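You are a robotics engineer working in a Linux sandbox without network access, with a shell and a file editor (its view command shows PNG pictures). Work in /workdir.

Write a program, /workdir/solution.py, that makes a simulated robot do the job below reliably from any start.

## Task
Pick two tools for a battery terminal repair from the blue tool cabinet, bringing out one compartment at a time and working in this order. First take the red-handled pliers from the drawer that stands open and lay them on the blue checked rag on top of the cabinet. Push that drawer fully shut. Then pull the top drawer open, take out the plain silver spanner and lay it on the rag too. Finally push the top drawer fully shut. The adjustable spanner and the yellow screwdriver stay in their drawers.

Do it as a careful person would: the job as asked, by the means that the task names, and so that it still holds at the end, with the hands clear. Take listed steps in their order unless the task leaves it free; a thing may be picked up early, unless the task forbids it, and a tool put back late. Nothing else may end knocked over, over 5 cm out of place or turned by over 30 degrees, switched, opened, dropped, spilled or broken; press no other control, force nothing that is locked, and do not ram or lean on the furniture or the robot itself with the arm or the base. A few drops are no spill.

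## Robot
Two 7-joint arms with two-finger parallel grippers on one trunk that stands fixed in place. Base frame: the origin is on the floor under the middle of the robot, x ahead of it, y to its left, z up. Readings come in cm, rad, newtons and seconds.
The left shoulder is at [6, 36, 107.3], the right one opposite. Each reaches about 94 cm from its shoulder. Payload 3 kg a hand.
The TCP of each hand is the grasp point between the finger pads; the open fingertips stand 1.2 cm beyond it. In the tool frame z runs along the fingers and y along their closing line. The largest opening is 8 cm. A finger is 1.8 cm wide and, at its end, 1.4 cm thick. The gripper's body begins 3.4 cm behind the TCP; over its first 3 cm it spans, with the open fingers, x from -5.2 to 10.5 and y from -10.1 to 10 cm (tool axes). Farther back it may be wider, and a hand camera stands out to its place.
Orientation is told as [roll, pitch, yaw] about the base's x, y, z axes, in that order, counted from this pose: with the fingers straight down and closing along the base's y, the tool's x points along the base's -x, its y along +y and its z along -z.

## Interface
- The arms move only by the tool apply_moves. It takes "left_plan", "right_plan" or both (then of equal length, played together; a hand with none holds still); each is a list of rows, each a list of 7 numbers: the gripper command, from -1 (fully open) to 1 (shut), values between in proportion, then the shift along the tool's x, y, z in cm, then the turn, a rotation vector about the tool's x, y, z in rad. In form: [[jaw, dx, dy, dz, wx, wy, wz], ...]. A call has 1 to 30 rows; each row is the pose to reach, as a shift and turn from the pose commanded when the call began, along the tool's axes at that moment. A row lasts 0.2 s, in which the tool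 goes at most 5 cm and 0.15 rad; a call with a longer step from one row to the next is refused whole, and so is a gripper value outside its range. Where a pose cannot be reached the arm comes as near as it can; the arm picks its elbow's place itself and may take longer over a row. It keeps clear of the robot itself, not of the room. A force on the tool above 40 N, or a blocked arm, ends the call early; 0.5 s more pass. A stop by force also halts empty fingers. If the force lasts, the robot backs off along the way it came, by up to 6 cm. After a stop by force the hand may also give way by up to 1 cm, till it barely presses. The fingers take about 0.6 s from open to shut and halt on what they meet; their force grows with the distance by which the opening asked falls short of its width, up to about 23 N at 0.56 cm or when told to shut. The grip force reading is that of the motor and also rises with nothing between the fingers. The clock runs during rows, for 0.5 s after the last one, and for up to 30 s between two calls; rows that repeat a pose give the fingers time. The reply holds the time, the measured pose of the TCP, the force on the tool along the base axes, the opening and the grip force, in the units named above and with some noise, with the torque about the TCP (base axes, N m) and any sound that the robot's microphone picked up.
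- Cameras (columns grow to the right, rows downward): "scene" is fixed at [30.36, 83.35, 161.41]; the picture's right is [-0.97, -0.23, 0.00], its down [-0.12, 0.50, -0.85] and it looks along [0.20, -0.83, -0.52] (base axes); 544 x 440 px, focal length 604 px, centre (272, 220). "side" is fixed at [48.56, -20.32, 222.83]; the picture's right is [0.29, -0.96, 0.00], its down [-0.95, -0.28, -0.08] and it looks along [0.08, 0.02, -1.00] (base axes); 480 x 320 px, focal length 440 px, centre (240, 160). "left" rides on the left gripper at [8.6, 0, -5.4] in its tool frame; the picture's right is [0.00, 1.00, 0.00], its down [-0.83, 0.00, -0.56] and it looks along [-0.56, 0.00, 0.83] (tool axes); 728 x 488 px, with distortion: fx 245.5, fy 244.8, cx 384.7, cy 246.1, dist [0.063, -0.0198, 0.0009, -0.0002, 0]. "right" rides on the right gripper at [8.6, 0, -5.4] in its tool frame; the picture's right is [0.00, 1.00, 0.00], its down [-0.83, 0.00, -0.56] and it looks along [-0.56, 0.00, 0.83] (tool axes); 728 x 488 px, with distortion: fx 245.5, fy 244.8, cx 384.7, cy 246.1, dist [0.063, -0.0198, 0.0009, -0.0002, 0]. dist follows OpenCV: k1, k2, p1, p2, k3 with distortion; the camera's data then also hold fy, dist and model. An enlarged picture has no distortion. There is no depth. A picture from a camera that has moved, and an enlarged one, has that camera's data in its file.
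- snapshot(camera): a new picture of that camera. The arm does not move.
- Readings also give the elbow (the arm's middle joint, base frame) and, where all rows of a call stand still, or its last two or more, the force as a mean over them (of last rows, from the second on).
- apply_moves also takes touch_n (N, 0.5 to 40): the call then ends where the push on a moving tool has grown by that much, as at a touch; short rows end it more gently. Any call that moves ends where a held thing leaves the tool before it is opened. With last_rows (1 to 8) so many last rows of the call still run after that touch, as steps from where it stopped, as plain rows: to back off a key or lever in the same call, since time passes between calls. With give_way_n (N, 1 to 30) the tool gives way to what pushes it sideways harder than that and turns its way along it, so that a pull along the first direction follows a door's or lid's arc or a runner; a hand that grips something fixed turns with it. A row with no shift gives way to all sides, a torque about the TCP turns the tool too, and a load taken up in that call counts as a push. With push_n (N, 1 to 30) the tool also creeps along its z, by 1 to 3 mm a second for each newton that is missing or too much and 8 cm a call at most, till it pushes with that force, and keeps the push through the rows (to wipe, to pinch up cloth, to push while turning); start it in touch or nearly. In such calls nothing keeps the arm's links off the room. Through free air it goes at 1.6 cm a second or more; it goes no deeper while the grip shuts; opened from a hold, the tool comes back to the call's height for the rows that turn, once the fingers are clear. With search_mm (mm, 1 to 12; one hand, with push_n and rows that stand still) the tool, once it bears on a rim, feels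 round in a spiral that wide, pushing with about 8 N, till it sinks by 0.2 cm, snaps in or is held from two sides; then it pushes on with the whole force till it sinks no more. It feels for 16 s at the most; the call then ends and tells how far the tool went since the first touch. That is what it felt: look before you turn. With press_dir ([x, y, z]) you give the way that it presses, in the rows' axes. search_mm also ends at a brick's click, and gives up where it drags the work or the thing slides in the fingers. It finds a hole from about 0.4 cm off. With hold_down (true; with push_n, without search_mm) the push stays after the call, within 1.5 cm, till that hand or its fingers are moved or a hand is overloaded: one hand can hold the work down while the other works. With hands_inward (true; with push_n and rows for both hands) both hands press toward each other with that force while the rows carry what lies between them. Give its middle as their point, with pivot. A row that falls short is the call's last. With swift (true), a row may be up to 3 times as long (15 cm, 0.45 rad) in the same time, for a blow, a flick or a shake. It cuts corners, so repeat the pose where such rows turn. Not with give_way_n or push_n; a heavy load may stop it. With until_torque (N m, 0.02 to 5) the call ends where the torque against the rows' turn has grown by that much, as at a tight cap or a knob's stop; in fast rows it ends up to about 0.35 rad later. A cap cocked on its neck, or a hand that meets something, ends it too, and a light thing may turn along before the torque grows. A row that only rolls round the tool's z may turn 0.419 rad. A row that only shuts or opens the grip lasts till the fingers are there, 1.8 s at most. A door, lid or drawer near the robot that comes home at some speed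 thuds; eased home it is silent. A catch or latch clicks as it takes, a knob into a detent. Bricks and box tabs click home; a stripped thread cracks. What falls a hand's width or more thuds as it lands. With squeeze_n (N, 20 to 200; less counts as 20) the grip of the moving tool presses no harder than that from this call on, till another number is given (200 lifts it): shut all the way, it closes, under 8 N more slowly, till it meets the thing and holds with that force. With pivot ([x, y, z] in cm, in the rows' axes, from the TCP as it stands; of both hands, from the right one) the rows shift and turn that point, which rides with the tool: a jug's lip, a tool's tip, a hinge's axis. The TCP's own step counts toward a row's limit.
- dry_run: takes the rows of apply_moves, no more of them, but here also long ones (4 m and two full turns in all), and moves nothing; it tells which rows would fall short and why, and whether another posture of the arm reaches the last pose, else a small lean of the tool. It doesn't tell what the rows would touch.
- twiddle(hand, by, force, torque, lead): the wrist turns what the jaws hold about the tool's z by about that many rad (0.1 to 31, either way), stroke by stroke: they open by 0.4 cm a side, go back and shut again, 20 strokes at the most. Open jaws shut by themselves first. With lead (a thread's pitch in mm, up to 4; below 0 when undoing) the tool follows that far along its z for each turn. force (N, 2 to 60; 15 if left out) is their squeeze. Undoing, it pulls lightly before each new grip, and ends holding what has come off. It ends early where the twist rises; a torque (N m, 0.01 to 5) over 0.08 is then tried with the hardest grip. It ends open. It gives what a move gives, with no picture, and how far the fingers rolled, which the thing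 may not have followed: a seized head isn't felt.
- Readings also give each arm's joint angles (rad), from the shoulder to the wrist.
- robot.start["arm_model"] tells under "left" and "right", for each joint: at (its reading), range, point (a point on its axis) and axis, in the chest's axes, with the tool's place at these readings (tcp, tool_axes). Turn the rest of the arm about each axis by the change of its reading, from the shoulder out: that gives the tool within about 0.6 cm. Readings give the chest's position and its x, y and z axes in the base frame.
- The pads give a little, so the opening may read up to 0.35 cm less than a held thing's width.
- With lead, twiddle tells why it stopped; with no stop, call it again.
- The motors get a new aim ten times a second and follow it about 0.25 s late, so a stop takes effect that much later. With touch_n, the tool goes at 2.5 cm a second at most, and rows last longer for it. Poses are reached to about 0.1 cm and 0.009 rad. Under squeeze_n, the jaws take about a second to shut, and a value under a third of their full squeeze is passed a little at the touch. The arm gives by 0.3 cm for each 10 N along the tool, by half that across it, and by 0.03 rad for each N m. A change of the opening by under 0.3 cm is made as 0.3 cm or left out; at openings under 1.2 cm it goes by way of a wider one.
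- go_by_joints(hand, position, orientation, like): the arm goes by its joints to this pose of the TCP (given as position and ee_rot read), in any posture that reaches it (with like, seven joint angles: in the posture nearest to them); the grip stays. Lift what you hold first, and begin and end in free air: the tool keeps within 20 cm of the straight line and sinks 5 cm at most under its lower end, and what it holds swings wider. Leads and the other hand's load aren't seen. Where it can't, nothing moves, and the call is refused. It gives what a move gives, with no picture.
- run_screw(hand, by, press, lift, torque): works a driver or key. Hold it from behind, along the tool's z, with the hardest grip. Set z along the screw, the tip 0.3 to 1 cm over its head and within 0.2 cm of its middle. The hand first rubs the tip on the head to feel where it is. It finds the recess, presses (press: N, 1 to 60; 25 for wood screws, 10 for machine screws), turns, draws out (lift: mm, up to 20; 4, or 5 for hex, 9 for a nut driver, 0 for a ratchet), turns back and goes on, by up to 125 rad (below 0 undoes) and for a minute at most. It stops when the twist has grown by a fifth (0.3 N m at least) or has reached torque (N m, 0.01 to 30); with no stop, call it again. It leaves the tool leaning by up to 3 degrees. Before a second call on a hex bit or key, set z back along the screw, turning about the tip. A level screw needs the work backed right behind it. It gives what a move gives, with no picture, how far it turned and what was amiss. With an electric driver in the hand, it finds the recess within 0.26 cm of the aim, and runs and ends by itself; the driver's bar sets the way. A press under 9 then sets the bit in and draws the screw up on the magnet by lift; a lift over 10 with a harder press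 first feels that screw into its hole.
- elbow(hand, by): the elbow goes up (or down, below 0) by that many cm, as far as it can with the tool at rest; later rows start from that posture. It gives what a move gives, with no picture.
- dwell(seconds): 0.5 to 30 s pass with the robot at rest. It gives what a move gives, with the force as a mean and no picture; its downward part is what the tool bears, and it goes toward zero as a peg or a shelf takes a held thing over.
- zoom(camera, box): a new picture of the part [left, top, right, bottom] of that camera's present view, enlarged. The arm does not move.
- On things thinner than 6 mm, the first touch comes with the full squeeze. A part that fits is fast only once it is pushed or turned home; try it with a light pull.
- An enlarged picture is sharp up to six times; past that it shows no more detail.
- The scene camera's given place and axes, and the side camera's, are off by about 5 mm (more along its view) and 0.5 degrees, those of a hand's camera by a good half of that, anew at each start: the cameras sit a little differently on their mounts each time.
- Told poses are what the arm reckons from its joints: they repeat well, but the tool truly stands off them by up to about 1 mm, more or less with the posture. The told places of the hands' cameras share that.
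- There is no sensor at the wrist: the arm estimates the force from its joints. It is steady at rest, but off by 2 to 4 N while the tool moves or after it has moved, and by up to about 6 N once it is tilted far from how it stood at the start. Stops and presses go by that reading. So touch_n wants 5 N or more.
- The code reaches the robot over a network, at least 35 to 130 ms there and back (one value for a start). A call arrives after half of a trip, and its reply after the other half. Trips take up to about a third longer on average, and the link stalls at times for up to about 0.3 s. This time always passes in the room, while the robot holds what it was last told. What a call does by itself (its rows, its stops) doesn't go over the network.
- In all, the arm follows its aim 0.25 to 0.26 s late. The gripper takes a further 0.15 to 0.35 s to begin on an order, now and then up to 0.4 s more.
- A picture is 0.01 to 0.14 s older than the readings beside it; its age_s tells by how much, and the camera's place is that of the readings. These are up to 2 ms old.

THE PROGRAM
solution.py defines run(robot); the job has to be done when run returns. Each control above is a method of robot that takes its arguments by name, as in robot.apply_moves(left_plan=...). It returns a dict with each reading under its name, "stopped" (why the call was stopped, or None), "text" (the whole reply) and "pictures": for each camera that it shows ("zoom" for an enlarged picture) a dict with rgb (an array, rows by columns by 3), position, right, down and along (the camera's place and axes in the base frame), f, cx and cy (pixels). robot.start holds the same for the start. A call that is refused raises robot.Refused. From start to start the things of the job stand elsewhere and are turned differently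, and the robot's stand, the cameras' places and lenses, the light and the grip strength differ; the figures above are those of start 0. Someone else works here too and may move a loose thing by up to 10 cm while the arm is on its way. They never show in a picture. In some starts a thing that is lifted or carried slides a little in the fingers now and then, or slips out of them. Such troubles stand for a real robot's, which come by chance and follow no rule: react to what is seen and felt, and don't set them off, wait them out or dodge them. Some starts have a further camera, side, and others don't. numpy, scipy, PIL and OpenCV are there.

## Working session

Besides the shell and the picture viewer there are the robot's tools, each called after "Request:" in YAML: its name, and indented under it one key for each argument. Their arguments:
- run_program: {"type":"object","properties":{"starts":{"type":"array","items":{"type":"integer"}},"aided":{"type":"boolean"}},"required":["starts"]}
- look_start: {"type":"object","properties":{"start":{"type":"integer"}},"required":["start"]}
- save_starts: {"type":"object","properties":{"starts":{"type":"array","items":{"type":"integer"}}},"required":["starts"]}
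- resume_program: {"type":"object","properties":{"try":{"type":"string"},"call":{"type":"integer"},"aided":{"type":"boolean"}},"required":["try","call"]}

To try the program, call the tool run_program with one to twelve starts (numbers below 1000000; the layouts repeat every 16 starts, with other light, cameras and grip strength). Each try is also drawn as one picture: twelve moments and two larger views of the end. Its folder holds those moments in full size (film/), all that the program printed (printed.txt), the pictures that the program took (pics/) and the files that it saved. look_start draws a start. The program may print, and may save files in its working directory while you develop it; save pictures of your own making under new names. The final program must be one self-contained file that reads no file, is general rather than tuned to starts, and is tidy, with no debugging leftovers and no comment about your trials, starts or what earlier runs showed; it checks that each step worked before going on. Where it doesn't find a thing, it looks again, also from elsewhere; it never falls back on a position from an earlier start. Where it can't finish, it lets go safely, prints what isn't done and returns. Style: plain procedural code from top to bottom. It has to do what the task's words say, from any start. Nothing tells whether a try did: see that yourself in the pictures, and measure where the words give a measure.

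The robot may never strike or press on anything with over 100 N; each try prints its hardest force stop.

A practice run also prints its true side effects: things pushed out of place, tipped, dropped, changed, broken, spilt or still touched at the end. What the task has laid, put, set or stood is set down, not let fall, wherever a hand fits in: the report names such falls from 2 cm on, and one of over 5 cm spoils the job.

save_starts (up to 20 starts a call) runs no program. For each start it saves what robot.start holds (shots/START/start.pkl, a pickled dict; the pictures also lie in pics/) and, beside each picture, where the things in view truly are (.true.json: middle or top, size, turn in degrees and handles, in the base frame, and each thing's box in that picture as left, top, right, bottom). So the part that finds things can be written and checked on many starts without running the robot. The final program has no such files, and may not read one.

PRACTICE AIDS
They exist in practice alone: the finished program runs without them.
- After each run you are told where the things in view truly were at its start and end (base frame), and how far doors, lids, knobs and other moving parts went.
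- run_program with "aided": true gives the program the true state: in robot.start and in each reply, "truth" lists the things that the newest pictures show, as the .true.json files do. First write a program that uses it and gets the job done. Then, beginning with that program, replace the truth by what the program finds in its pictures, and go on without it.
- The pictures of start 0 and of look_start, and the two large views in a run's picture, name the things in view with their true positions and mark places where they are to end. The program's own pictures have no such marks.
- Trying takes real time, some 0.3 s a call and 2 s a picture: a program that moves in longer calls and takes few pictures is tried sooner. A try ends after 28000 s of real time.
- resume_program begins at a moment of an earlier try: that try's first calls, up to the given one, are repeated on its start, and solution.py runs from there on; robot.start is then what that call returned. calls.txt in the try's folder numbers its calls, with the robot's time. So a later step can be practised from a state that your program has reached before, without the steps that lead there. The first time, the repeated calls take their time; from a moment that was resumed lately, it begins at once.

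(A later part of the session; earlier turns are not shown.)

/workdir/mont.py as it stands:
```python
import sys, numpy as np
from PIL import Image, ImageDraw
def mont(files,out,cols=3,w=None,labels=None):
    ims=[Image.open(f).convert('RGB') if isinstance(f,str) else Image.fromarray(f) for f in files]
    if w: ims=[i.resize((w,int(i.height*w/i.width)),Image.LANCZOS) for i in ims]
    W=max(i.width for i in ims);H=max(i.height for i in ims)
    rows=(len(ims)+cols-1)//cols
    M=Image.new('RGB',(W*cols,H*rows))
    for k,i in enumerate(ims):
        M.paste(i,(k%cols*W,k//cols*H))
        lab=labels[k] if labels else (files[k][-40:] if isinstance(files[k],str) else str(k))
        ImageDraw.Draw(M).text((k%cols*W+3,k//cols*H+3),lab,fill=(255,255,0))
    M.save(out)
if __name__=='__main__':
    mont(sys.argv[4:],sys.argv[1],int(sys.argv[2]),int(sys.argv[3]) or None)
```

```bash
cd /workdir && cat src/3_plan.py src/4_move.py
```

```text
# ---------------------------------------------------------------- planning

def rehearse(job, options, width, openings):
    """Follows the options' ways with the arm's model from several postures. Gives the least cost, its
    option and its first posture. `openings` tells how far the drawers stand out at each station."""
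    hand, seeds = job["hand"], 8
    low, high = joint_range(job, hand)
    ways = np.repeat([option["way"] for option in options], seeds, 0)
    q = job["dice"].uniform(*LIKELY_POSTURES, (len(ways), 7))
    q[::seeds] = joints(job, hand)
    first, miss = inverse(job, hand, ways[:, 0], q, 25)
    cost = np.repeat([option["cost"] for option in options], seeds) + 0.12 * abs(first - joints(job, hand)).sum(1)
    q, slack = first.copy(), np.full(len(ways), 9.0)
    gap = clearance(job, hand, q, obstacles(job, openings[0]), width) - 1.5
    alive = np.flatnonzero((miss < 0.1) & (gap > 0))
    for k in range(1, ways.shape[1]):
        if len(alive) == 0:
            break
        steps = steps_between(ways[:, k - 1], ways[:, k], 5, 0.25)
        for poses, opened in zip(steps, np.linspace(openings[k - 1], openings[k], len(steps) + 1)[1:]):
            new, miss = inverse(job, hand, poses[alive], q[alive], 6)
            swing = abs(new - q[alive])
            q[alive] = new
            cost[alive] += 0.12 * swing.sum(1) + np.maximum(swing.max(1) - 0.3, 0) * 4
            gap[alive] = np.minimum(gap[alive], clearance(job, hand, new, obstacles(job, opened), width))
            slack[alive] = np.minimum(slack[alive], np.minimum(new - low, high - new).min(1))
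            alive = alive[(miss < 0.15) & (gap[alive] > LEAST_GAP) & (swing.max(1) < 0.7)]
            if len(alive) == 0:
                break
    if len(alive) == 0:
        return np.inf, None, None
    cost += 2 * np.maximum(1.2 - gap, 0) + 4 * np.maximum(0.25 - slack, 0)
    best = alive[cost[alive].argmin()]
    return cost[best], options[best // seeds], first[best]


def choose(job, options, width, openings=None):
    """The best option that the working arm can carry out, with its first posture; None if there is none."""
    if not options:
        return None
    ways, balls = np.array([option["way"] for option in options]), hand_balls(width)
    openings = openings or [job["opened"]] * ways.shape[1]
    fair = within_reach(job, job["hand"], ways).all(1)
    for k, opened in enumerate(openings):
        centres = ways[fair, k, None, :, 3] + balls[:, :3] @ ways[fair, k, :, :3].transpose(0, 2, 1)
        fair[fair] = np.all(box_gap(centres, obstacles(job, opened)) > balls[:, 3] + LEAST_GAP, 1)
    options = sorted((options[k] for k in np.flatnonzero(fair)), key=lambda option: option["cost"])
    least, chosen = np.inf, None
    for first in range(0, len(options), 100):
        batch = options[first:first + 100]
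        if batch[0]["cost"] + 2.5 > least:
            break
        cost, option, posture = rehearse(job, batch, width, openings)
        if cost < least:
            least, chosen = cost, dict(option, posture=posture, total=cost)
    return chosen


def look_options(target, slant, side):
    """Poses from which the hand's camera looks at a point, best with this slant and from this side."""
    options = []
    for heading, lean, distance, spin in product(np.arange(-1.2, 1.21, 0.3), (-0.15, 0, 0.2, 0.4), (35, 42), (0, np.pi)):
        axes = attitude(heading, slant + lean - np.cos(spin) * CAMERA_SLANT, spin)
        camera = target - distance * attitude(heading, slant + lean, 0)[:, 2]
        cost = 2 * abs(heading - side) + 4 * abs(lean) + 0.1 * (distance - 35)
        options.append(dict(cost=cost, way=[station(camera - axes @ CAMERA_AT, axes)]))
    return options


def push_options(job, drawer, target):
    """Ways for the shut fingertips to move a drawer: in by its handle, or out from behind its front."""
    out = job["opened"][drawer]
    if target < out:
        way, face, tilts = 1, LIP_X, [(0.2, 0.7), (0.5, 0.8), (0.8, 0.8), (0.8, 1.2), (1.2, 1.2), (1.5, 1.5)]
    else:
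        way, face, tilts = -1, FRONT_X + PANEL, [(0, 0), (-0.25, -0.25)]
    options = []
    for y, heading, (tilt0, tilt1), spin in product(range(-20, 21, 8), np.arange(-0.9, 0.91, 0.3), tilts, QUARTERS):
        start, end = (station((face - x, y, HANDLE_Z[drawer] - 1.3) - leading_tip(axes, (way, 0, 0)), axes)
                      for x, axes in ((out, attitude(heading, tilt0, spin)), (target, attitude(heading, tilt1, spin))))
        near, off = shifted(start, (-2.5 * way, 0, 0)), shifted(end, (-4 * way, 0, 0))
        options.append(dict(cost=0.02 * abs(y) + 0.5 * abs(heading) + 0.5 * (tilt1 - tilt0), way=[
            shifted(near, (0, 0, 9)), near, start, end, off, shifted(off, (-4 * way, 0, 8))]))
    return options


def pull_options(job, target):
    """Ways to pinch the top drawer's handle from above and below, and to pull it out this far."""
    options = []
    for y, heading, spin in product(range(-20, 21, 5), np.arange(-0.45, 0.46, 0.15), QUARTERS[1::2]):
        axes = attitude(heading, np.pi / 2, spin)
        shut = np.array([FRONT_X - 0.5 - leading_tip(axes, (1, 0, 0))[0], y, HANDLE_Z[0] - 0.8])
        start, end = (station(shut - (x, 0, 0), axes) for x in (job["opened"][0], target))
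        off = shifted(end, (-5, 0, 0))
        options.append(dict(cost=0.02 * abs(y) + 2 * abs(heading), way=[
            shifted(start, (-8, 0, 0)), start, end, off, shifted(off, (0, 0, 10))]))
    return options


def resting_places(job, name):
    """Places (x, y, yaw) for a tool, each with a cost: side by side on the rag and pointing away from
    the arm, or as a stopover on the bare top."""
    away = job["rag"][:2] - shoulder(job, job["hand"])[:2]
    yaw = min(job["rag"][2] + QUARTERS, key=lambda angle: abs(wrap(angle - np.arctan2(away[1], away[0]))))
    along, across = yawed(yaw)[:2, :2].T
    across = across * np.sign(across @ away)
    others = [outline(tool, place) for tool, (where, place) in job["lying"].items() if where == TOP]
    places = []
    for depth, lane in product((-4.5, -3.4, -2.3, 0), np.arange(-8, 8.1, 1.5)):
        place = np.r_[job["rag"][:2] + depth * along + lane * across, yaw]
        margin = on_rag(job, outline(name, place)).min()
        cost = 0.12 * abs(lane - (4.5 if others else -5)) + 0.3 * max(2.5 - margin, 0) + 1.2 * max(0.8 - margin, 0)
        if margin > -1.5 and (others or abs(lane) > 1.5):
            places.append((cost, place))
    for y in range(-27, 28, 6):
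        place = np.array([FRONT_X + 12.5, y, 0])
        if on_rag(job, outline(name, place)).max() < -1.5:
            places.append((STOPOVER + 0.02 * abs(y - shoulder(job, job["hand"])[1]), place))
    return sorted((entry for entry in places if all(
        np.linalg.norm(outline(name, entry[1])[:, None] - points, axis=-1).min() > 3 for points in others)),
        key=lambda entry: entry[0])


def grasp_at(place, floor, hold):
    """The pose that holds a tool lying at a place, with the fingertips just off the surface."""
    axes = attitude(place[2] + hold["facing"], hold["tilt"], hold["spin"])
    spot = place[:2] + hold["u"] * np.array([np.cos(place[2]), np.sin(place[2])])
    return station(np.r_[spot, floor + 0.1 - leading_tip(axes, (0, 0, -1))[2]], axes)


def carry_way(name, where, place, hold, goal):
    """The stations of a pick, a carry round the top handle and a set-down, by their names."""
    grasp = grasp_at(place, surface(where), hold)
    grasp[:, :3] = yawed(hold["skew"]) @ grasp[:, :3]
    laid = grasp_at(goal - (0, 0, hold["facing"]), RAG_Z, hold)
    balls = hand_balls(FULL_WIDTH)
    lead = max(np.max(balls[:, :3] @ grasp[0, :3] + balls[:, 3]) + grasp[0, 3], outline(name, place)[:, 0].max())
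    back = 0 if where == TOP else min(LIP_X - 2 - lead, 0)
    near = shifted(grasp, (0, 0, 2.3))
    ready = shifted(near, -6 * grasp[:, 2])
    if back < 0:
        ready[0, 3] = min(ready[0, 3], grasp[0, 3] + back)
    over = shifted(laid, (0, 0, CARRY_HEIGHT))
    rise = over[2, 3] - grasp[2, 3]
    high = shifted(grasp, (back, 0, rise))
    return dict(entry=shifted(ready, (0, 0, max(rise - 7, 1))), ready=ready, near=near, grasp=grasp,
                lifted=near, clear=shifted(grasp, (back, 0, min(rise, 6))), high=high,
                turned=station(high[:, 3], laid[:, :3]), over=over, laid=laid, off=over,
                gone=shifted(over, -6 * laid[:, 2]))


def carry_options(job, name, where, place):
    """Ways to bring a tool to the rag, or to a stopover. The hand leans the same at both ends; if it
    grips askew, the fingers turn the tool into line."""
    goals, options = resting_places(job, name), []
    leans = [(tilt, 0) for tilt in (0, 0.18, 0.33)] + [(tilt, np.pi) for tilt in (0, 0.2, 0.35, 0.47, 0.58)]
    room_behind = np.inf if where == TOP else (
        outline(name, place)[:, 0].min() - (FRONT_X + PANEL - job["opened"][where]))
    for (u, width, doubt), facing, (tilt, spin) in product(TOOLS[name]["grips"], (0, np.pi), leans):
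        hold = dict(u=u, width=width, facing=facing, tilt=tilt, spin=spin)
        reached = [(cost, goal) for cost, goal in goals if within_reach(
            job, job["hand"], grasp_at(goal - (0, 0, facing), RAG_Z + CARRY_HEIGHT + 1, hold))]
        tried = [entry for entry in reached if entry[0] < STOPOVER][:6:2]
        tried += [entry for entry in reached if entry[0] >= STOPOVER][:1]
        for (cost, goal), skew in product(tried, (0, -0.25, 0.25, -0.5, 0.5)):
            stations = carry_way(name, where, place, dict(hold, skew=skew), goal)
            if stations["grasp"][0, 3] - stations["clear"][0, 3] < max(room_behind - 0.5, 0.1):
                options.append(dict(cost=cost + doubt + 1.5 * tilt + 6 * abs(skew), hold=dict(hold, skew=skew),
                                    goal=goal, way=list(stations.values())))
    return options


# ---------------------------------------------------------------- moving

def jaw_for(width):
    return float(np.clip(1 - 2 * width / FULL_WIDTH, -1, 1))


def play(job, start, poses, **settings):
    """Takes the working hand through poses that are reckoned from `start`. Tells whether it went unstopped."""
    for first in range(0, len(poses), 30):
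        rows = [[job["jaw"], *((pose[:, 3] - start[:, 3]) @ start[:, :3]).tolist(),
                 *Rotation.from_matrix(start[:, :3].T @ pose[:, :3]).as_rotvec().tolist()]
                for pose in poses[first:first + 30]]
        job["now"] = job["robot"].apply_moves(**{job["hand"] + "_plan": rows}, **settings)
        if job["now"]["stopped"]:
            return False
        start = poses[first:first + 30][-1]
    return True


def glide(job, stations, pace=2.0, **settings):
    """Goes straight from station to station, `pace` cm a row. Tells whether the hand came to the last one."""
    poses = [hand_pose(job, job["hand"])]
    for target in stations:
        poses += steps_between(poses[-1], target, pace, 0.1)
    return play(job, poses[0], poses[1:] + poses[-1:], **settings) and distance_to(job, stations[-1]) < 1.5


def nudge(job, shift, pace, **settings):
    """Shifts the hand from where it was last told to be, so that a load on it does not add up."""
    start = hand_pose(job, job["hand"])
    return play(job, start, steps_between(start, shifted(start, shift), pace, 0.1), **settings)


def set_jaws(job, width, **settings):
    job["jaw"] = jaw_for(width)
    start = hand_pose(job, job["hand"])
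    return play(job, start, [start] * 6, **settings)


def distance_to(job, target):
    return np.linalg.norm(hand_pose(job, job["hand"])[:, 3] - target[:, 3])


def holds(job):
    """Whether the fingers, told to shut, are kept apart by something."""
    return job["jaw"] == 1 and job["now"][job["hand"] + "_width"] > 0.5


def travel(job, hand, goal):
    """Takes an arm through free air to a posture, by the shortest bend of its way that keeps clear."""
    start, width = joints(job, hand), job["now"][hand + "_width"]
    if abs(goal - start).max() < 0.02:
        return
    parts = np.linspace(0, 1, 25)[:, None]
    bends = job["dice"].normal(size=(300, 1, 7)) * np.linspace(0, 0.7, 300)[:, None, None]
    paths = np.clip(start + parts * (goal - start) + np.minimum(np.minimum(parts, 1 - parts) * 3, 1) * bends,
                    *(np.array(job["model"][hand]["range"]).T + ((0.05,), (-0.05,))))
    gaps = clearance(job, hand, paths, obstacles(job, job["opened"]), width)
    wanted = np.minimum(np.minimum(gaps[0, 0] + 12 * parts, gaps[0, -1] + 12 * (1 - parts)) - 0.3, 3).T
    short = np.maximum(wanted - gaps, 0).max(1)
    best = np.argmin(np.linalg.norm(np.diff(paths, axis=1), axis=2).sum(1) + 3 * short)
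    if short[best] > 1.5:
        raise RuntimeError("the arm has no free way")
    for leg in np.stack([paths[best, :-1:8], paths[best, 8::8]], 1) if best else [(start, goal)]:
        for q in np.linspace(*leg, int(abs(leg[1] - leg[0]).max() / 0.8) + 2)[1:]:
            tcp, axes, _, _ = forward(job, hand, q[None])
            job["now"] = job["robot"].go_by_joints(
                hand=hand, position=to_base(job, tcp[0]).tolist(), like=q.tolist(),
                orientation=Rotation.from_matrix(job["axes"] @ axes[0] @ DOWN).as_euler("xyz").tolist())
            if job["now"]["stopped"]:
                raise RuntimeError("the arm met something on its way")


def withdraw(job):
    """Takes the hand from wherever it was stopped, round the top handle, up into free air."""
    here = hand_pose(job, job["hand"])
    back = shifted(here, -4 * here[:, 2])
    if back[2, 3] < RIM_Z + 1 and here[0, 3] < 12:
        back = shifted(back, (min(LIP_X - 13 - back[0, 3], 0), 0, 1))
    glide(job, [shifted(here, -4 * here[:, 2]), back, shifted(back, (0, 0, max(RIM_Z + 7 - back[2, 3], 0)))], touch_n=15)


def park(job, hand):
    """Folds an arm upright, turned well away from the cabinet and from the walls."""
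    postures = np.array([(swing, -0.6, 0, 2.2, 0, 1.55, 0) for swing in np.arange(-0.9, 0.91, 0.15)])
    tcp = forward(job, hand, postures)[0]
    room = clearance(job, hand, postures, room_boxes((WIDE_OPEN, WIDE_OPEN)), FULL_WIDTH)
    apart = np.linalg.norm(tcp[:, :2] - (-10, 0), axis=1)
    travel(job, hand, postures[np.argmax(np.minimum(room, 5) + 0.1 * np.minimum(apart, 56) - 0.1 * abs(postures[:, 0]))])
```

```bash
cd /workdir && cat src/5_job.py dev.py lg.sh build.sh; ls runs runs/006_start14 runs/006_start14/pics
```

```text
# ---------------------------------------------------------------- the steps of the job

def find_cabinet(job):
    """Fits the cabinet's frame, to new pictures from higher up if the first ones do not serve."""
    pictures = job["now"]["pictures"]
    for _ in range(3):
        if fit_cabinet(job, pictures):
            views = [make_view(job, camera, picture) for camera, picture in pictures.items()]
            note_drawer(job, views, 1)
            find_rag(job, views)
            return
        for job["hand"] in HANDS:
            nudge(job, (0, 0, 4), 2.0)
        pictures = {camera: job["robot"].snapshot(camera=camera)["pictures"][camera] for camera in pictures}
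    raise RuntimeError("the cabinet was not found")


def note_drawer(job, views, drawer):
    """Notes how far a drawer stands out. Tells whether its handle was seen."""
    out = measure_drawer(job, views, drawer)
    if out is not None:
        job["opened"][drawer] = out if out > SHUT_WITHIN else 0.0
    return out is not None


def look(job, where, again):
    """A view into a drawer or onto the top, from another side each time that it is asked again."""
    if where == TOP:
        target, slant = np.array([22, 0, RAG_Z]), 0.45
    else:
        target, slant = np.array([-11, 0, FLOOR_Z[where]]), 0.3
    side = (0, 0.9, -0.9)[again % 3]
    choice = choose(job, look_options(target + (0, 8 * side, 0), slant, side), FULL_WIDTH)
    if choice is None:
        raise RuntimeError("the hand's camera cannot be brought over the cabinet")
    travel(job, job["hand"], choice["posture"])
    set_jaws(job, FULL_WIDTH)
    return take_view(job, job["hand"])


def look_at_drawer(job, drawer):
    """How far a drawer stands out now."""
    for again in range(3):
        if note_drawer(job, [look(job, 0, again)], drawer):
            return job["opened"][drawer]
    raise RuntimeError(f"the {DRAWER_NAME[drawer]}'s handle was not found")


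def search(job, name, places):
    """Looks for a tool in these places in turn, from several sides. Gives where it lies, and its place."""
    for again, where in product(range(3), places):
        views = [look(job, where, again)]
        if where == TOP:
            find_rag(job, views)
        else:
            note_drawer(job, views, where)
        if job["rag"] is None and where == TOP:
            continue
        place, fit = find_tool(job, views, name, where)
        for beside in [STAYS_IN[where]] if where != TOP else [tool for tool in job["laid"] if tool != name]:
            spot, likeness = find_tool(job, views, beside, where)
            if likeness > GOOD_FIT:
                job["lying"][beside] = (where, spot)
        if fit > GOOD_FIT:
            return where, place
    raise RuntimeError(f"the {name} could not be found")


def push_drawer(job, drawer, target):
    """Moves a drawer with the shut fingertips. Tells whether it came to the target, by their place."""
    now, then = list(job["opened"]), list(job["opened"])
    then[drawer] = target
    job["lying"] = {name: entry for name, entry in job["lying"].items() if entry[0] != drawer}
    choice = choose(job, push_options(job, drawer, target), 0, [now] * 3 + [then] * 3)
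    if choice is None:
        return False
    above, near, start, end, off, gone = choice["way"]
    travel(job, job["hand"], choice["posture"])
    set_jaws(job, 0)
    way = np.sign(now[drawer] - target)
    almost = steps_between(start, end, 0.5, 1)[-5:][0]
    arrived = glide(job, [near], touch_n=10) and glide(job, [start], 0.5) and glide(job, [almost], 1.0)
    if arrived and target > 0:
        arrived = glide(job, [end], 0.3, touch_n=25)
    elif arrived:
        for force in (12, 22, 32):
            glide(job, [shifted(end, (1.5, 0, 0))], 0.15, touch_n=force)
            arrived = hand_pose(job, job["hand"])[0, 3] > end[0, 3] - SHUT_WITHIN
            if arrived:
                break
    short = end[0, 3] - hand_pose(job, job["hand"])[0, 3]
    job["opened"][drawer] = target if arrived else max(target + short, 0)
    here = hand_pose(job, job["hand"])
    glide(job, [shifted(here, (-4 * way, 0, 0)), shifted(here, gone[:, 3] - end[:, 3])])
    return arrived


def shut_drawer(job, drawer):
    for _ in range(4):
        felt_shut = push_drawer(job, drawer, 0.0)
        if look_at_drawer(job, drawer) == 0 and felt_shut:
            return
    raise RuntimeError(f"the {DRAWER_NAME[drawer]} does not shut")


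def open_top_drawer(job):
    """Pinches the handle, with the lower finger behind its lip, and draws the drawer out."""
    for _ in range(4):
        now = list(job["opened"])
        for target in (WIDE_OPEN, WIDE_OPEN - 4, WIDE_OPEN - 8):
            choice = choose(job, pull_options(job, target), 7, [now] * 2 + [[target, now[1]]] * 3)
            if choice is not None:
                break
        else:
            raise RuntimeError("the top drawer's handle is out of reach")
        start = choice["way"][1]
        travel(job, job["hand"], choice["posture"])
        set_jaws(job, 7)
        glide(job, [shifted(start, (-4, 0, 0))])
        if not glide(job, [start], 0.3, touch_n=8):
            nudge(job, (-0.3, 0, 0), 0.3)
        set_jaws(job, 0, give_way_n=4)
        if holds(job):
            if nudge(job, (-2.5, 0, 0), 0.25, give_way_n=8):
                nudge(job, (2.5 + now[0] - target, 0, 0), 1.0, give_way_n=8)
            job["opened"][0] += start[0, 3] - hand_pose(job, job["hand"])[0, 3]
        set_jaws(job, 7, give_way_n=4)
        here = hand_pose(job, job["hand"])
        glide(job, [shifted(here, (-5, 0, 0)), shifted(here, (-5, 0, 10))], 1.0)
        if look_at_drawer(job, 0) > target - 3:
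            return
    raise RuntimeError("the top drawer does not open")


def take_hold(job, name, where, place, choice):
    """Goes down to a tool and grips it. Gives the stations of its way; None if it is not in the hand."""
    hold = choice["hold"]
    stations = carry_way(name, where, place, hold, choice["goal"])
    travel(job, job["hand"], choice["posture"])
    set_jaws(job, choice["width"])
    if not glide(job, [stations["ready"]], touch_n=10):
        return None
    now, fit = find_tool(job, [take_view(job, job["hand"])], name, where)
    if name == "spanner" and abs(wrap(now[2] - place[2])) > np.pi / 2:
        now[2] += np.pi
    if fit < GOOD_FIT - 0.15 or np.linalg.norm(outline(name, now) - outline(name, place), axis=1).max() > 2:
        return None
    stations = carry_way(name, where, now, hold, choice["goal"])
    if not glide(job, [stations["near"]], 0.5, touch_n=10):
        return None
    glide(job, [shifted(stations["grasp"], (0, 0, -0.5))], 0.15, touch_n=6)
    if hand_pose(job, job["hand"])[2, 3] > stations["grasp"][2, 3] + 0.45:
        return None
    nudge(job, (0, 0, 0.25 if where == TOP else 0.1), 0.3)
    set_jaws(job, 0)
    width = job["now"][job["hand"] + "_width"]
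    if holds(job) and abs(width - hold["width"]) < 1.5:
        return stations
    set_jaws(job, choice["width"])
    return None


def set_down(job, level):
    """Lowers what is held till it rests, near this height of the TCP, and lets go of it."""
    for force in (6, 10, 14):
        here = hand_pose(job, job["hand"])
        glide(job, [shifted(here, (0, 0, level - 1.0 - here[2, 3]))], 0.2, touch_n=force)
        if hand_pose(job, job["hand"])[2, 3] < level + 0.7:
            break
    nudge(job, (0, 0, 0.1), 0.3)
    set_jaws(job, job["now"][job["hand"] + "_width"] + 1.6)


def carry(job, stations):
    """Carries the held tool to its place and sets it down; if the way is barred, puts it back."""
    route = [stations[key] for key in ("lifted", "clear", "high", "turned", "over")]
    for k, target in enumerate(route):
        if not glide(job, [target], 1.5 if k else 0.6) or not holds(job):
            set_jaws(job, 0)
            if holds(job):
                glide(job, route[:max(k, 1)][::-1], 1.0)
                set_down(job, stations["grasp"][2, 3])
            return False
    set_down(job, stations["laid"][2, 3])
    return glide(job, [stations["off"], stations["gone"]], 1.0)


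def lay_on_rag(job, name, places):
    """Brings a tool from where it is found onto the rag, till it is seen to lie there."""
    for _ in range(12):
        where, place = search(job, name, places)
        job["lying"].pop(name, None)
        if where == TOP and on_rag(job, outline(name, place)).min() > -2:
            job["lying"][name] = (TOP, place)
            return
        choice = choose_carry(job, name, where, place)
        cramped = where != TOP and place[0] > -10 and job["opened"][where] < WIDE_OPEN - 2
        if cramped and (choice is None or choice["cost"] > 2.5):
            if push_drawer(job, where, WIDE_OPEN) or choice is None:
                continue
        if choice is None:
            continue
        stations = take_hold(job, name, where, place, choice)
        if stations is not None and carry(job, stations):
            places = sorted(places, key=lambda spot: spot != TOP)
        else:
            withdraw(job)
    raise RuntimeError(f"the {name} could not be laid on the rag")


def choose_carry(job, name, where, place):
    width = min(max(grip[1] for grip in TOOLS[name]["grips"]) + 2.6, FULL_WIDTH)
    choice = choose(job, carry_options(job, name, where, place), width)
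    return choice and dict(choice, width=width)


def let_go(job):
    """Sets down whatever is still held, opens the fingers and takes the hand clear."""
    here = hand_pose(job, job["hand"])
    if holds(job) and here[2, 2] < -0.5:
        glide(job, [shifted(here, (0, 0, FLOOR_Z[1] - here[2, 3]))], 0.4, touch_n=8)
    set_jaws(job, min(job["now"][job["hand"] + "_width"] + 4, 7))
    withdraw(job)


def run(robot):
    start = robot.start
    job = dict(robot=robot, now=start, model=start["arm_model"], chest=np.array(start["chest position"]),
               dice=np.random.default_rng(0), hand=HANDS[0], jaw=-1.0, opened=[0.0, 0.0], rag=None, lying={}, laid=[])
    to_do = ["lay the pliers on the rag", "shut their drawer", "open the top drawer",
             "lay the spanner on the rag", "shut the top drawer", "check the tools on the rag"]
    try:
        find_cabinet(job)
        job["hand"] = min(HANDS, key=lambda hand: np.linalg.norm(shoulder(job, hand)[:2] - (BACK_X / 2, 0)))
        park(job, other(job["hand"]))
        for again in range(3):
            if job["rag"] is None:
                find_rag(job, [look(job, TOP, again)])
        if job["rag"] is None:
            raise RuntimeError("the rag was not found")

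        lay_on_rag(job, "pliers", [1, TOP])
        job["laid"].append("pliers")
        to_do.pop(0)
        shut_drawer(job, 1)
        to_do.pop(0)
        open_top_drawer(job)
        to_do.pop(0)
        lay_on_rag(job, "spanner", [0, TOP])
        job["laid"].append("spanner")
        to_do.pop(0)
        shut_drawer(job, 0)
        to_do.pop(0)
        for name in job["laid"]:
            lay_on_rag(job, name, [TOP])
        print("Done: the pliers and the spanner lie on the rag and both drawers are shut.")
    except (RuntimeError, robot.Refused) as trouble:
        print(f"Stopped, since {trouble}. Not done: {'; '.join(to_do)}.")
        try:
            let_go(job)
        except robot.Refused as refusal:
            print(f"The hand could not be taken clear: {refusal}")


# ---- development logging (not part of the final program)
np.set_printoptions(precision=2, suppress=True, linewidth=250)
import time as _time
_J = {}
_print = print
def print(*a):
    _print(*a, file=_J['log'])
    if str(a[0]).startswith(('Done', 'Stopped', 'The hand')): _print(*a)
def _truth(r):
    t = r.get("truth")
    if not t: return ""
    t = t["things"] if isinstance(t, dict) else t
    job = _J["job"]; out = []
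    for x in t:
        if "now" in x and x["name"].startswith(("top", "second")): out.append("%s=%.2f" % (x["name"][:3], x["now"]))
        elif x["name"] in ("pliers", "spanner", "combination spanner") or "spanner" in x["name"] and "adj" not in x["name"]:
            out.append("%s %s y%.0f t%s" % (x["name"][:4], to_cabinet(job, x["centre"]), x["yaw"] - np.degrees(np.arctan2(job["axes"][1, 0], job["axes"][0, 0])), x.get("tilt")))
    out = [o for o in out if o not in _J.setdefault("said", {}).values()]
    for o in out: _J["said"][o[:3]] = o
    return " | " + "; ".join(out) if out else ""
class _Spy:
    def __init__(s, robot): s.r = robot; s.start = robot.start; s.Refused = robot.Refused; s.n = 0
    def __getattr__(s, name):
        f = getattr(s.r, name)
        def g(**kw):
            s.n += 1
            try: r = f(**kw)
            except s.Refused as e:
                print("  #%d REFUSED %s %s" % (s.n, name, e)); raise
            job = _J.get("job")
            if "t" in r and job and "axes" in job:
                h = kw.get("hand", job["hand"]); p = hand_pose(dict(job, now=r), h)
                extra = [l for l in r["text"].split("\n") if l.startswith("heard")]
                opts = {k: v for k, v in kw.items() if k in ("touch_n", "give_way_n")}
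                rows = kw.get(h + "_plan")
                dq = " dq=%.2f" % abs(np.array(r[h + "_joint angles"]) - kw["like"]).max() if "like" in kw else ""
                print("  #%d %s%s t=%.0f p=%s F=%s w=%.2f q=%s%s %s %s %s%s" % (s.n, name[:2], len(rows) if rows else "", r["t"], p[:, 3], np.round(np.array(r[h + "_ft_force"]) @ job["axes"]), r[h + "_width"], np.array(r[h + "_joint angles"]), dq, opts or "", extra or "", ("STOP " + r["stopped"].replace("stopped in ","").replace("the force on the tool ","")[:75]) if r["stopped"] else "", _truth(r)))
            else:
                print("  #%d %s %s%s" % (s.n, name, kw, _truth(r) if job and "axes" in job else ""))
            return r
        return g
def _wrap(name, fmt):
    f = globals()[name]
    def g(job, *a, **k):
        _J["job"] = job; t = _time.process_time()
        if fmt is None: print(name.upper(), [x for x in a if isinstance(x, (str, int, float, list))])
        r = f(job, *a, **k)
        if fmt is not None: print(" ", name, fmt(job, a, r), "(%.1fs)" % (_time.process_time() - t))
        return r
    globals()[name] = g
for _n in ("find_cabinet", "lay_on_rag", "push_drawer", "open_top_drawer", "take_hold", "carry", "set_down", "withdraw", "look", "park", "let_go"): _wrap(_n, None)
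_wrap("fit_cabinet", lambda j, a, r: (r, j["origin"], np.degrees(np.arctan2(j["axes"][1, 0], j["axes"][0, 0]))))
_wrap("find_tool", lambda j, a, r: "%s in %s: %s y%.0f fit %.2f" % (a[1], a[2], r[0][:2], np.degrees(wrap(r[0][2])), r[1]))
_wrap("find_rag", lambda j, a, r: (r, j["rag"], round(j.get("rag_fit", 0), 2)))
_wrap("measure_drawer", lambda j, a, r: (a[1], r and round(r, 2)))
_wrap("choose", lambda j, a, c: "NONE" if c is None else "cost %.1f/%.1f %s goal %s q %s at %s z %s" % (c["cost"], c["total"], {k: round(float(v), 2) for k, v in c.get("hold", {}).items()}, c.get("goal"), c["posture"], c["way"][0][:, 3], c["way"][0][:, 2]))
_run = run
def run(robot):
    _J['log'] = open('log.txt', 'w', buffering=1)
    _run(_Spy(robot))
#!/bin/bash
# lg.sh rundir [pattern]  : compact log
sed -E 's/ q=\[[^]]*\]//; s/ q \[[^]]*\]//; s/  +/ /g; s/\[ /[/g; s/ \]/]/g; s/top of the cabinet/TOP/g; s/np.float64//g; s/\(right hand\)|\(left hand\)//; s/changed by as much as was asked.*( \||$)/touch\1/' $1/log.txt | cut -c1-${W:-200} | grep -E "${2:-.}"
#!/bin/bash
cd /workdir
if [ "$1" = final ]; then cat src/[1-5]_*.py > solution.py; else cat src/[1-5]_*.py dev.py > solution.py; fi
python3 -m pyflakes solution.py 2>/dev/null; python3 -c "exec(open('/workdir/solution.py').read())"; wc -l solution.py
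runs:
002_start0
003_start0
005_start0
006_start13
006_start14
006_start15
006_start4

runs/006_start14:
calls.txt
film
film.png
log.txt
pics
printed.txt
solution.py

runs/006_start14/pics:
000_left.json
000_left.png
000_right.json
000_right.png
000_scene.json
000_scene.png
000_side.json
000_side.png
006_left.json
006_left.png
016_left.json
016_left.png
026_left.json
026_left.png
031_left.json
031_left.png
036_left.json
036_left.png
041_left.json
041_left.png
046_left.json
046_left.png
052_left.json
052_left.png
```

```bash
cd /workdir && python3 mont.py tmp/m.png 2 728 runs/006_start14/pics/016_left.png runs/006_start14/pics/026_left.png runs/006_start14/pics/036_left.png runs/006_start14/pics/046_left.png; W=230 ./lg.sh runs/006_start14 'find_tool|STOP|plie|choose' | head -40
```

```text
 #1 go t=4 p=[-61.45 -28.57 124.42] F=[-0. 2. 2.] w=7.99 dq=0.02 | plie [-17.23 6.84 73.7] y59 t1; sec=30.00; top=0.00
LAY_ON_RAG ['pliers', [1, 'TOP']]
 choose cost 0.0/0.3 {} goal None at [-14.6 -0. 98.68] z [-0.29 -0. -0.96] (0.1s)
 find_tool pliers in 1: [-18.02 7.4] y59 fit 0.94 (0.5s)
 find_tool adjustable spanner in 1: [-8.52 -14.1] y-88 fit 0.80 (0.3s)
 choose cost 1.3/4.6 {'u': 4.8, 'width': 2.5, 'facing': 3.14, 'tilt': 0.33, 'spin': 0.0, 'skew': 0.0} goal [24.66 0.69 0.05] at [-14.54 13.18 102.45] z [-0.17 -0.28 -0.95] (1.3s)
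TAKE_HOLD ['pliers', 1]
 find_tool pliers in 1: [-17.77 7.15] y59 fit 0.91 (0.5s)
 #13 ap13 t=33 p=[-15.26 11.29 76.8] F=[0. 1. 1.] w=7.99 {'touch_n': 10} | plie [-10.44 6.67 73.7] y101 t1
 #14 ap20 t=36 p=[-15.19 11.35 75.48] F=[-2. 1. 2.] w=7.99 {'touch_n': 6} STOP row 13 : touch
 #15 ap16 t=48 p=[-14.47 12.33 103.85] F=[-1. 2. -2.] w=7.99 {'touch_n': 15} | plie [-10.44 6.67 73.7] y101 t1
 choose cost 0.0/0.4 {} goal None at [-22.55 -0. 96.22] z [0.78 0. -0.62] (0.1s)
 find_tool pliers in 1: [-13.16 6.4] y75 fit 0.47 (0.4s)
 find_tool adjustable spanner in 1: [-7.91 -14.35] y-87 fit 0.79 (0.3s)
 choose cost 0.0/0.3 {} goal None at [7.1 -0. 117.73] z [0.87 0. -0.5] (0.1s)
 find_tool pliers in TOP: [36.07 -5.5] y-80 fit 0.19 (0.5s)
 choose cost 0.0/0.4 {} goal None at [-18.18 -1.85 96.22] z [0.49 0.61 -0.62] (0.1s)
 find_tool pliers in 1: [-13.12 6.65] y75 fit 0.47 (0.4s)
 find_tool adjustable spanner in 1: [-16.37 7.15] y49 fit 0.27 (0.3s)
 choose cost 0.0/0.4 {} goal None at [12.74 -4.47 117.73] z [0.54 0.68 -0.5] (0.1s)
 find_tool pliers in TOP: [23.82 6.75] y11 fit 0.20 (0.5s)
 choose cost 0.0/0.5 {} goal None at [-13.24 -4.38 98.68] z [-0.18 0.23 -0.96] (0.1s)
 find_tool pliers in 1: [-11.13 6.65] y100 fit 0.47 (0.6s)
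 find_tool adjustable spanner in 1: [-8.13 -13.85] y-87 fit 0.84 (0.3s)
 choose cost 0.0/0.5 {} goal None at [12.74 4.47 117.73] z [0.54 -0.68 -0.5] (0.1s)
 find_tool pliers in TOP: [21.57 -16.] y-170 fit 0.24 (0.6s)
Stopped, since the pliers could not be found. Not done: lay the pliers on the rag; shut their drawer; open the top drawer; lay the spanner on the rag; shut the top drawer; check the tools on the rag.
```

View /workdir/tmp/m.png

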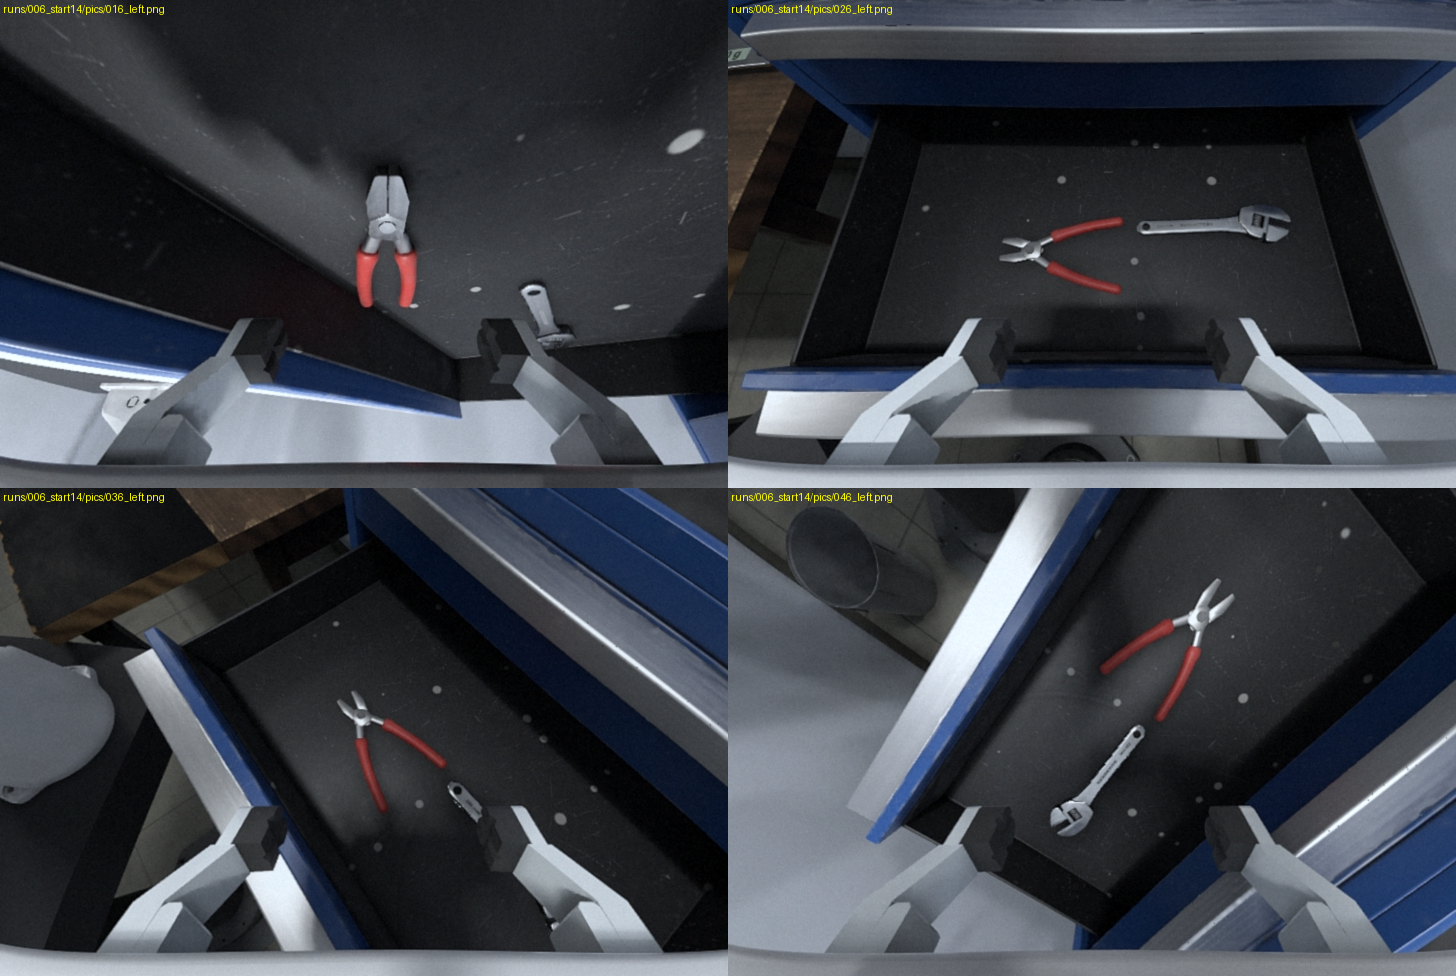

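```bash
cd /workdir && for r in 005_start0 006_start4 006_start13 006_start15; do echo == $r; W=260 ./lg.sh runs/$r 'span \[|find_tool spanner' | sed -E 's/F=.*\|/|/' | uniq | head -12; done; echo; W=220 ./lg.sh runs/006_start13 | awk '/PUSH_DRAWER \[0/{c++} c>=1' | head -60
```

```text
== 005_start0
== 006_start4
 #80 snapshot {'camera': 'right'} | span [-9.57 -22.24 84.1] y-167 t1
 find_tool spanner in 0: [-9.78 -22.1] y-168 fit 0.84 (0.3s)
 find_tool spanner in 0: [-9.79 -22.1] y-168 fit 0.84 (0.3s)
 find_tool spanner in 0: [-9.78 -22.1] y-168 fit 0.84 (0.3s)
 find_tool spanner in 0: [-9.79 -22.1] y-168 fit 0.84 (0.3s)
 find_tool spanner in 0: [-9.78 -22.1] y-168 fit 0.84 (0.3s)
 find_tool spanner in 0: [-9.79 -22.1] y-168 fit 0.84 (0.3s)
== 006_start13
 #77 snapshot {'camera': 'right'} | span [-14.84 -20.57 84.1] y-63 t1
 find_tool spanner in 0: [-15.26 -20.35] y-63 fit 0.84 (0.3s)
 find_tool spanner in 0: [-15.01 -20.35] y-63 fit 0.83 (0.3s)
 #89 ap6 t=217 p=[-15.9 -18.5 85.32] | span [-14.74 -20.57 84.1] y-63 t1
 #90 ap5 t=219 p=[-15.89 -18.58 87.61] | span [-14.74 -20.67 86.4] y-63 t1
 #91 ap4 t=220 p=[-15.95 -18.51 91.42] | span [-14.84 -20.57 90.2] y-62 t0
 #92 ap8 t=223 p=[-15.92 -18.58 101.56] | span [-14.74 -20.67 100.3] y-63 t0
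 #93 ap13 t=226 p=[-15.91 -18.68 101.48] | span [-13.54 -18.47 100.3] y3 t1
 #94 ap29 t=232 p=[20.3 -0.3 101.63] | span [22.69 -0.03 100.4] y4 t1
 find_tool spanner in TOP: [23.07 -0.25] y2 fit 0.72 (0.4s)
== 006_start15
 #78 snapshot {'camera': 'right'} | span [0. -22.4 84.1] y151 t1
 find_tool spanner in 0: [-0.2 -22.85] y146 fit 0.39 (0.3s)
 find_tool spanner in TOP: [39.57 -7.5] y-80 fit 0.42 (0.3s)
 find_tool spanner in 0: [0.04 -22.35] y152 fit 0.52 (0.3s)
 find_tool spanner in 0: [-0.18 -22.6] y148 fit 0.41 (0.3s)
 find_tool spanner in TOP: [39.32 -6.75] y-81 fit 0.43 (0.3s)
 find_tool spanner in 0: [0.17 -22.35] y152 fit 0.51 (0.3s)
 find_tool spanner in 0: [-0.11 -22.6] y148 fit 0.40 (0.3s)
 find_tool spanner in TOP: [39.57 -7.5] y-80 fit 0.42 (0.3s)
 find_tool spanner in 0: [0.03 -22.35] y152 fit 0.51 (0.3s)
 find_tool spanner in 0: [-0.27 -22.6] y147 fit 0.42 (0.3s)
 find_tool spanner in TOP: [39.57 -7.5] y-80 fit 0.42 (0.4s)

PUSH_DRAWER [0, 0.0]
 choose cost 0.2/1.3 {} goal None at [-39.65 12. 99.77] z [0.93 -0. -0.36] (0.3s)
 #103 go t=253 p=[-17.93 14.83 105.99] F=[0. 1. 1.] w=7.98 dq=0.05 
 #104 go t=254 p=[-39.64 11.94 99.83] F=[1. 1. -0.] w=7.98 dq=0.02 
 #105 ap6 t=257 p=[-39.6 11.95 99.8] F=[1. 2. -1.] w=0.00 
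 #106 ap6 t=261 p=[-39.68 12.01 90.76] F=[1. 0. 0.] w=0.00 {'touch_n': 10} 
 #107 ap7 t=263 p=[-37.33 12.01 90.73] F=[-3. -0. -1.] w=0.00 | top=35.71
 #108 ap30 t=270 p=[-7.57 11.98 90.9] F=[-1. 0. -2.] w=0.00 | top=5.98
 #109 ap5 t=272 p=[-3.58 11.97 90.91] F=[0. -1. -0.] w=0.00 | top=1.99
 #110 ap23 t=276 p=[-1.6 12.08 90.84] F=[0. 0. 1.] w=0.00 {'touch_n': 12} ['heard: click'] STOP row 18 : touch
 #111 ap9 t=278 p=[-9.58 12.02 98.85] F=[0. 0. -0.] w=0.00 
LOOK [0, 0]
 choose cost 0.0/0.4 {} goal None at [-22.55 -0. 107.02] z [0.78 0. -0.62] (0.1s)
 #112 go t=280 p=[-15.75 5.31 103.72] F=[1. 1. -0.] w=0.00 dq=0.02 
 #113 go t=282 p=[-22.58 -0.01 107.03] F=[0. -1. 1.] w=0.00 dq=0.02 
 #114 ap6 t=284 p=[-22.59 0.01 107.03] F=[0. -1. 1.] w=7.95 
 #115 snapshot {'camera': 'right'}
 measure_drawer (0, 7.03) (0.0s)
PUSH_DRAWER [0, 0.0]
 choose cost 0.1/0.6 {} goal None at [-11.22 4. 100.74] z [0.72 -0. -0.7] (0.4s)
 #116 go t=287 p=[-11.19 3.98 100.78] F=[1. 1. 1.] w=7.95 dq=0.02 
 #117 ap6 t=290 p=[-11.22 3.99 100.8] F=[1. 1. 1.] w=0.00 
 #118 ap6 t=294 p=[-11.18 3.98 91.68] F=[0. -0. 0.] w=0.00 {'touch_n': 10} 
 #119 ap6 t=296 p=[-8.71 4.04 91.76] F=[1. 1. 1.] w=0.00 
 #120 ap7 t=298 p=[-3.59 3.95 91.73] F=[1. -0. 1.] w=0.00 
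 #121 ap24 t=302 p=[-1.48 4.02 91.69] F=[-0. -0. -0.] w=0.00 {'touch_n': 12} STOP row 18 : touch
 #122 ap8 t=304 p=[-9.5 4.02 99.72] F=[1. -0. -0.] w=0.00 
LOOK [0, 0]
 choose cost 0.0/0.1 {} goal None at [-22.55 -0. 107.02] z [0.78 0. -0.62] (0.1s)
 #123 go t=307 p=[-22.54 -0.04 107.03] F=[1. -0. -0.] w=0.00 dq=0.02 
 #124 ap6 t=309 p=[-22.52 -0.01 107.01] F=[1. 0. -0.] w=7.95 
 #125 snapshot {'camera': 'right'}
 measure_drawer (0, 6.97) (0.0s)
PUSH_DRAWER [0, 0.0]
 choose cost 0.1/0.6 {} goal None at [-11.16 4. 100.74] z [0.72 -0. -0.7] (0.5s)
 #126 go t=312 p=[-11.13 4.07 100.68] F=[0. -0. 0.] w=7.95 dq=0.02 
 #127 ap6 t=314 p=[-11.14 4.04 100.72] F=[-0. 0. 1.] w=0.00 
 #128 ap6 t=319 p=[-11.15 3.95 91.75] F=[1. 1. 1.] w=0.00 {'touch_n': 10} 
 #129 ap6 t=321 p=[-8.68 3.99 91.76] F=[1. 1. 1.] w=0.00 
 #130 ap7 t=323 p=[-3.67 3.94 91.7] F=[0. 1. 0.] w=0.00 
 #131 ap25 t=327 p=[-1.49 4.04 91.74] F=[-1. -1. 2.] w=0.00 {'touch_n': 12} STOP row 20 : touch
 #132 ap9 t=330 p=[-9.45 4.03 99.75] F=[1. 1. -0.] w=0.00 
LOOK [0, 0]
 choose cost 0.0/0.1 {} goal None at [-22.55 -0. 107.02] z [0.78 0. -0.62] (0.1s)
 #133 go t=332 p=[-22.56 0. 107.03] F=[2. 1. 0.] w=0.00 dq=0.02 
 #134 ap6 t=335 p=[-22.55 0.01 107.02] F=[1. 1. 1.] w=7.95 
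 #135 snapshot {'camera': 'right'}
 measure_drawer (0, 7.0) (0.0s)
PUSH_DRAWER [0, 0.0]
 choose cost 0.1/0.6 {} goal None at [-11.19 4. 100.74] z [0.72 -0. -0.7] (0.5s)
 #136 go t=338 p=[-11.18 3.99 100.76] F=[0. 0. 1.] w=7.95 dq=0.03 
 #137 ap6 t=340 p=[-11.15 3.98 100.72] F=[0. 0. 1.] w=0.00 
 #138 ap6 t=345 p=[-11.24 4. 91.78] F=[1. 1. 1.] w=0.00 {'touch_n': 10} 
 #139 ap7 t=347 p=[-8.65 4.03 91.71] F=[-0. 1. 0.] w=0.00 
 #140 ap7 t=349 p=[-3.63 3.97 91.7] F=[0. 1. 1.] w=0.00 
 #141 ap24 t=353 p=[-1.49 4. 91.7] F=[-0. -1. 1.] w=0.00 {'touch_n': 12} STOP row 18 : touch
 #142 ap8 t=355 p=[-9.5 3.94 99.7] F=[0. 0. -0.] w=0.00 
LOOK [0, 0]
 choose cost 0.0/0.1 {} goal None at [-22.55 -0. 107.02] z [0.78 0. -0.62] (0.2s)
 #143 go t=358 p=[-22.57 0.03 107.03] F=[0. 1. 1.] w=0.00 dq=0.01 sed: can't read runs/005_start0/log.txt: No such file or directory
```

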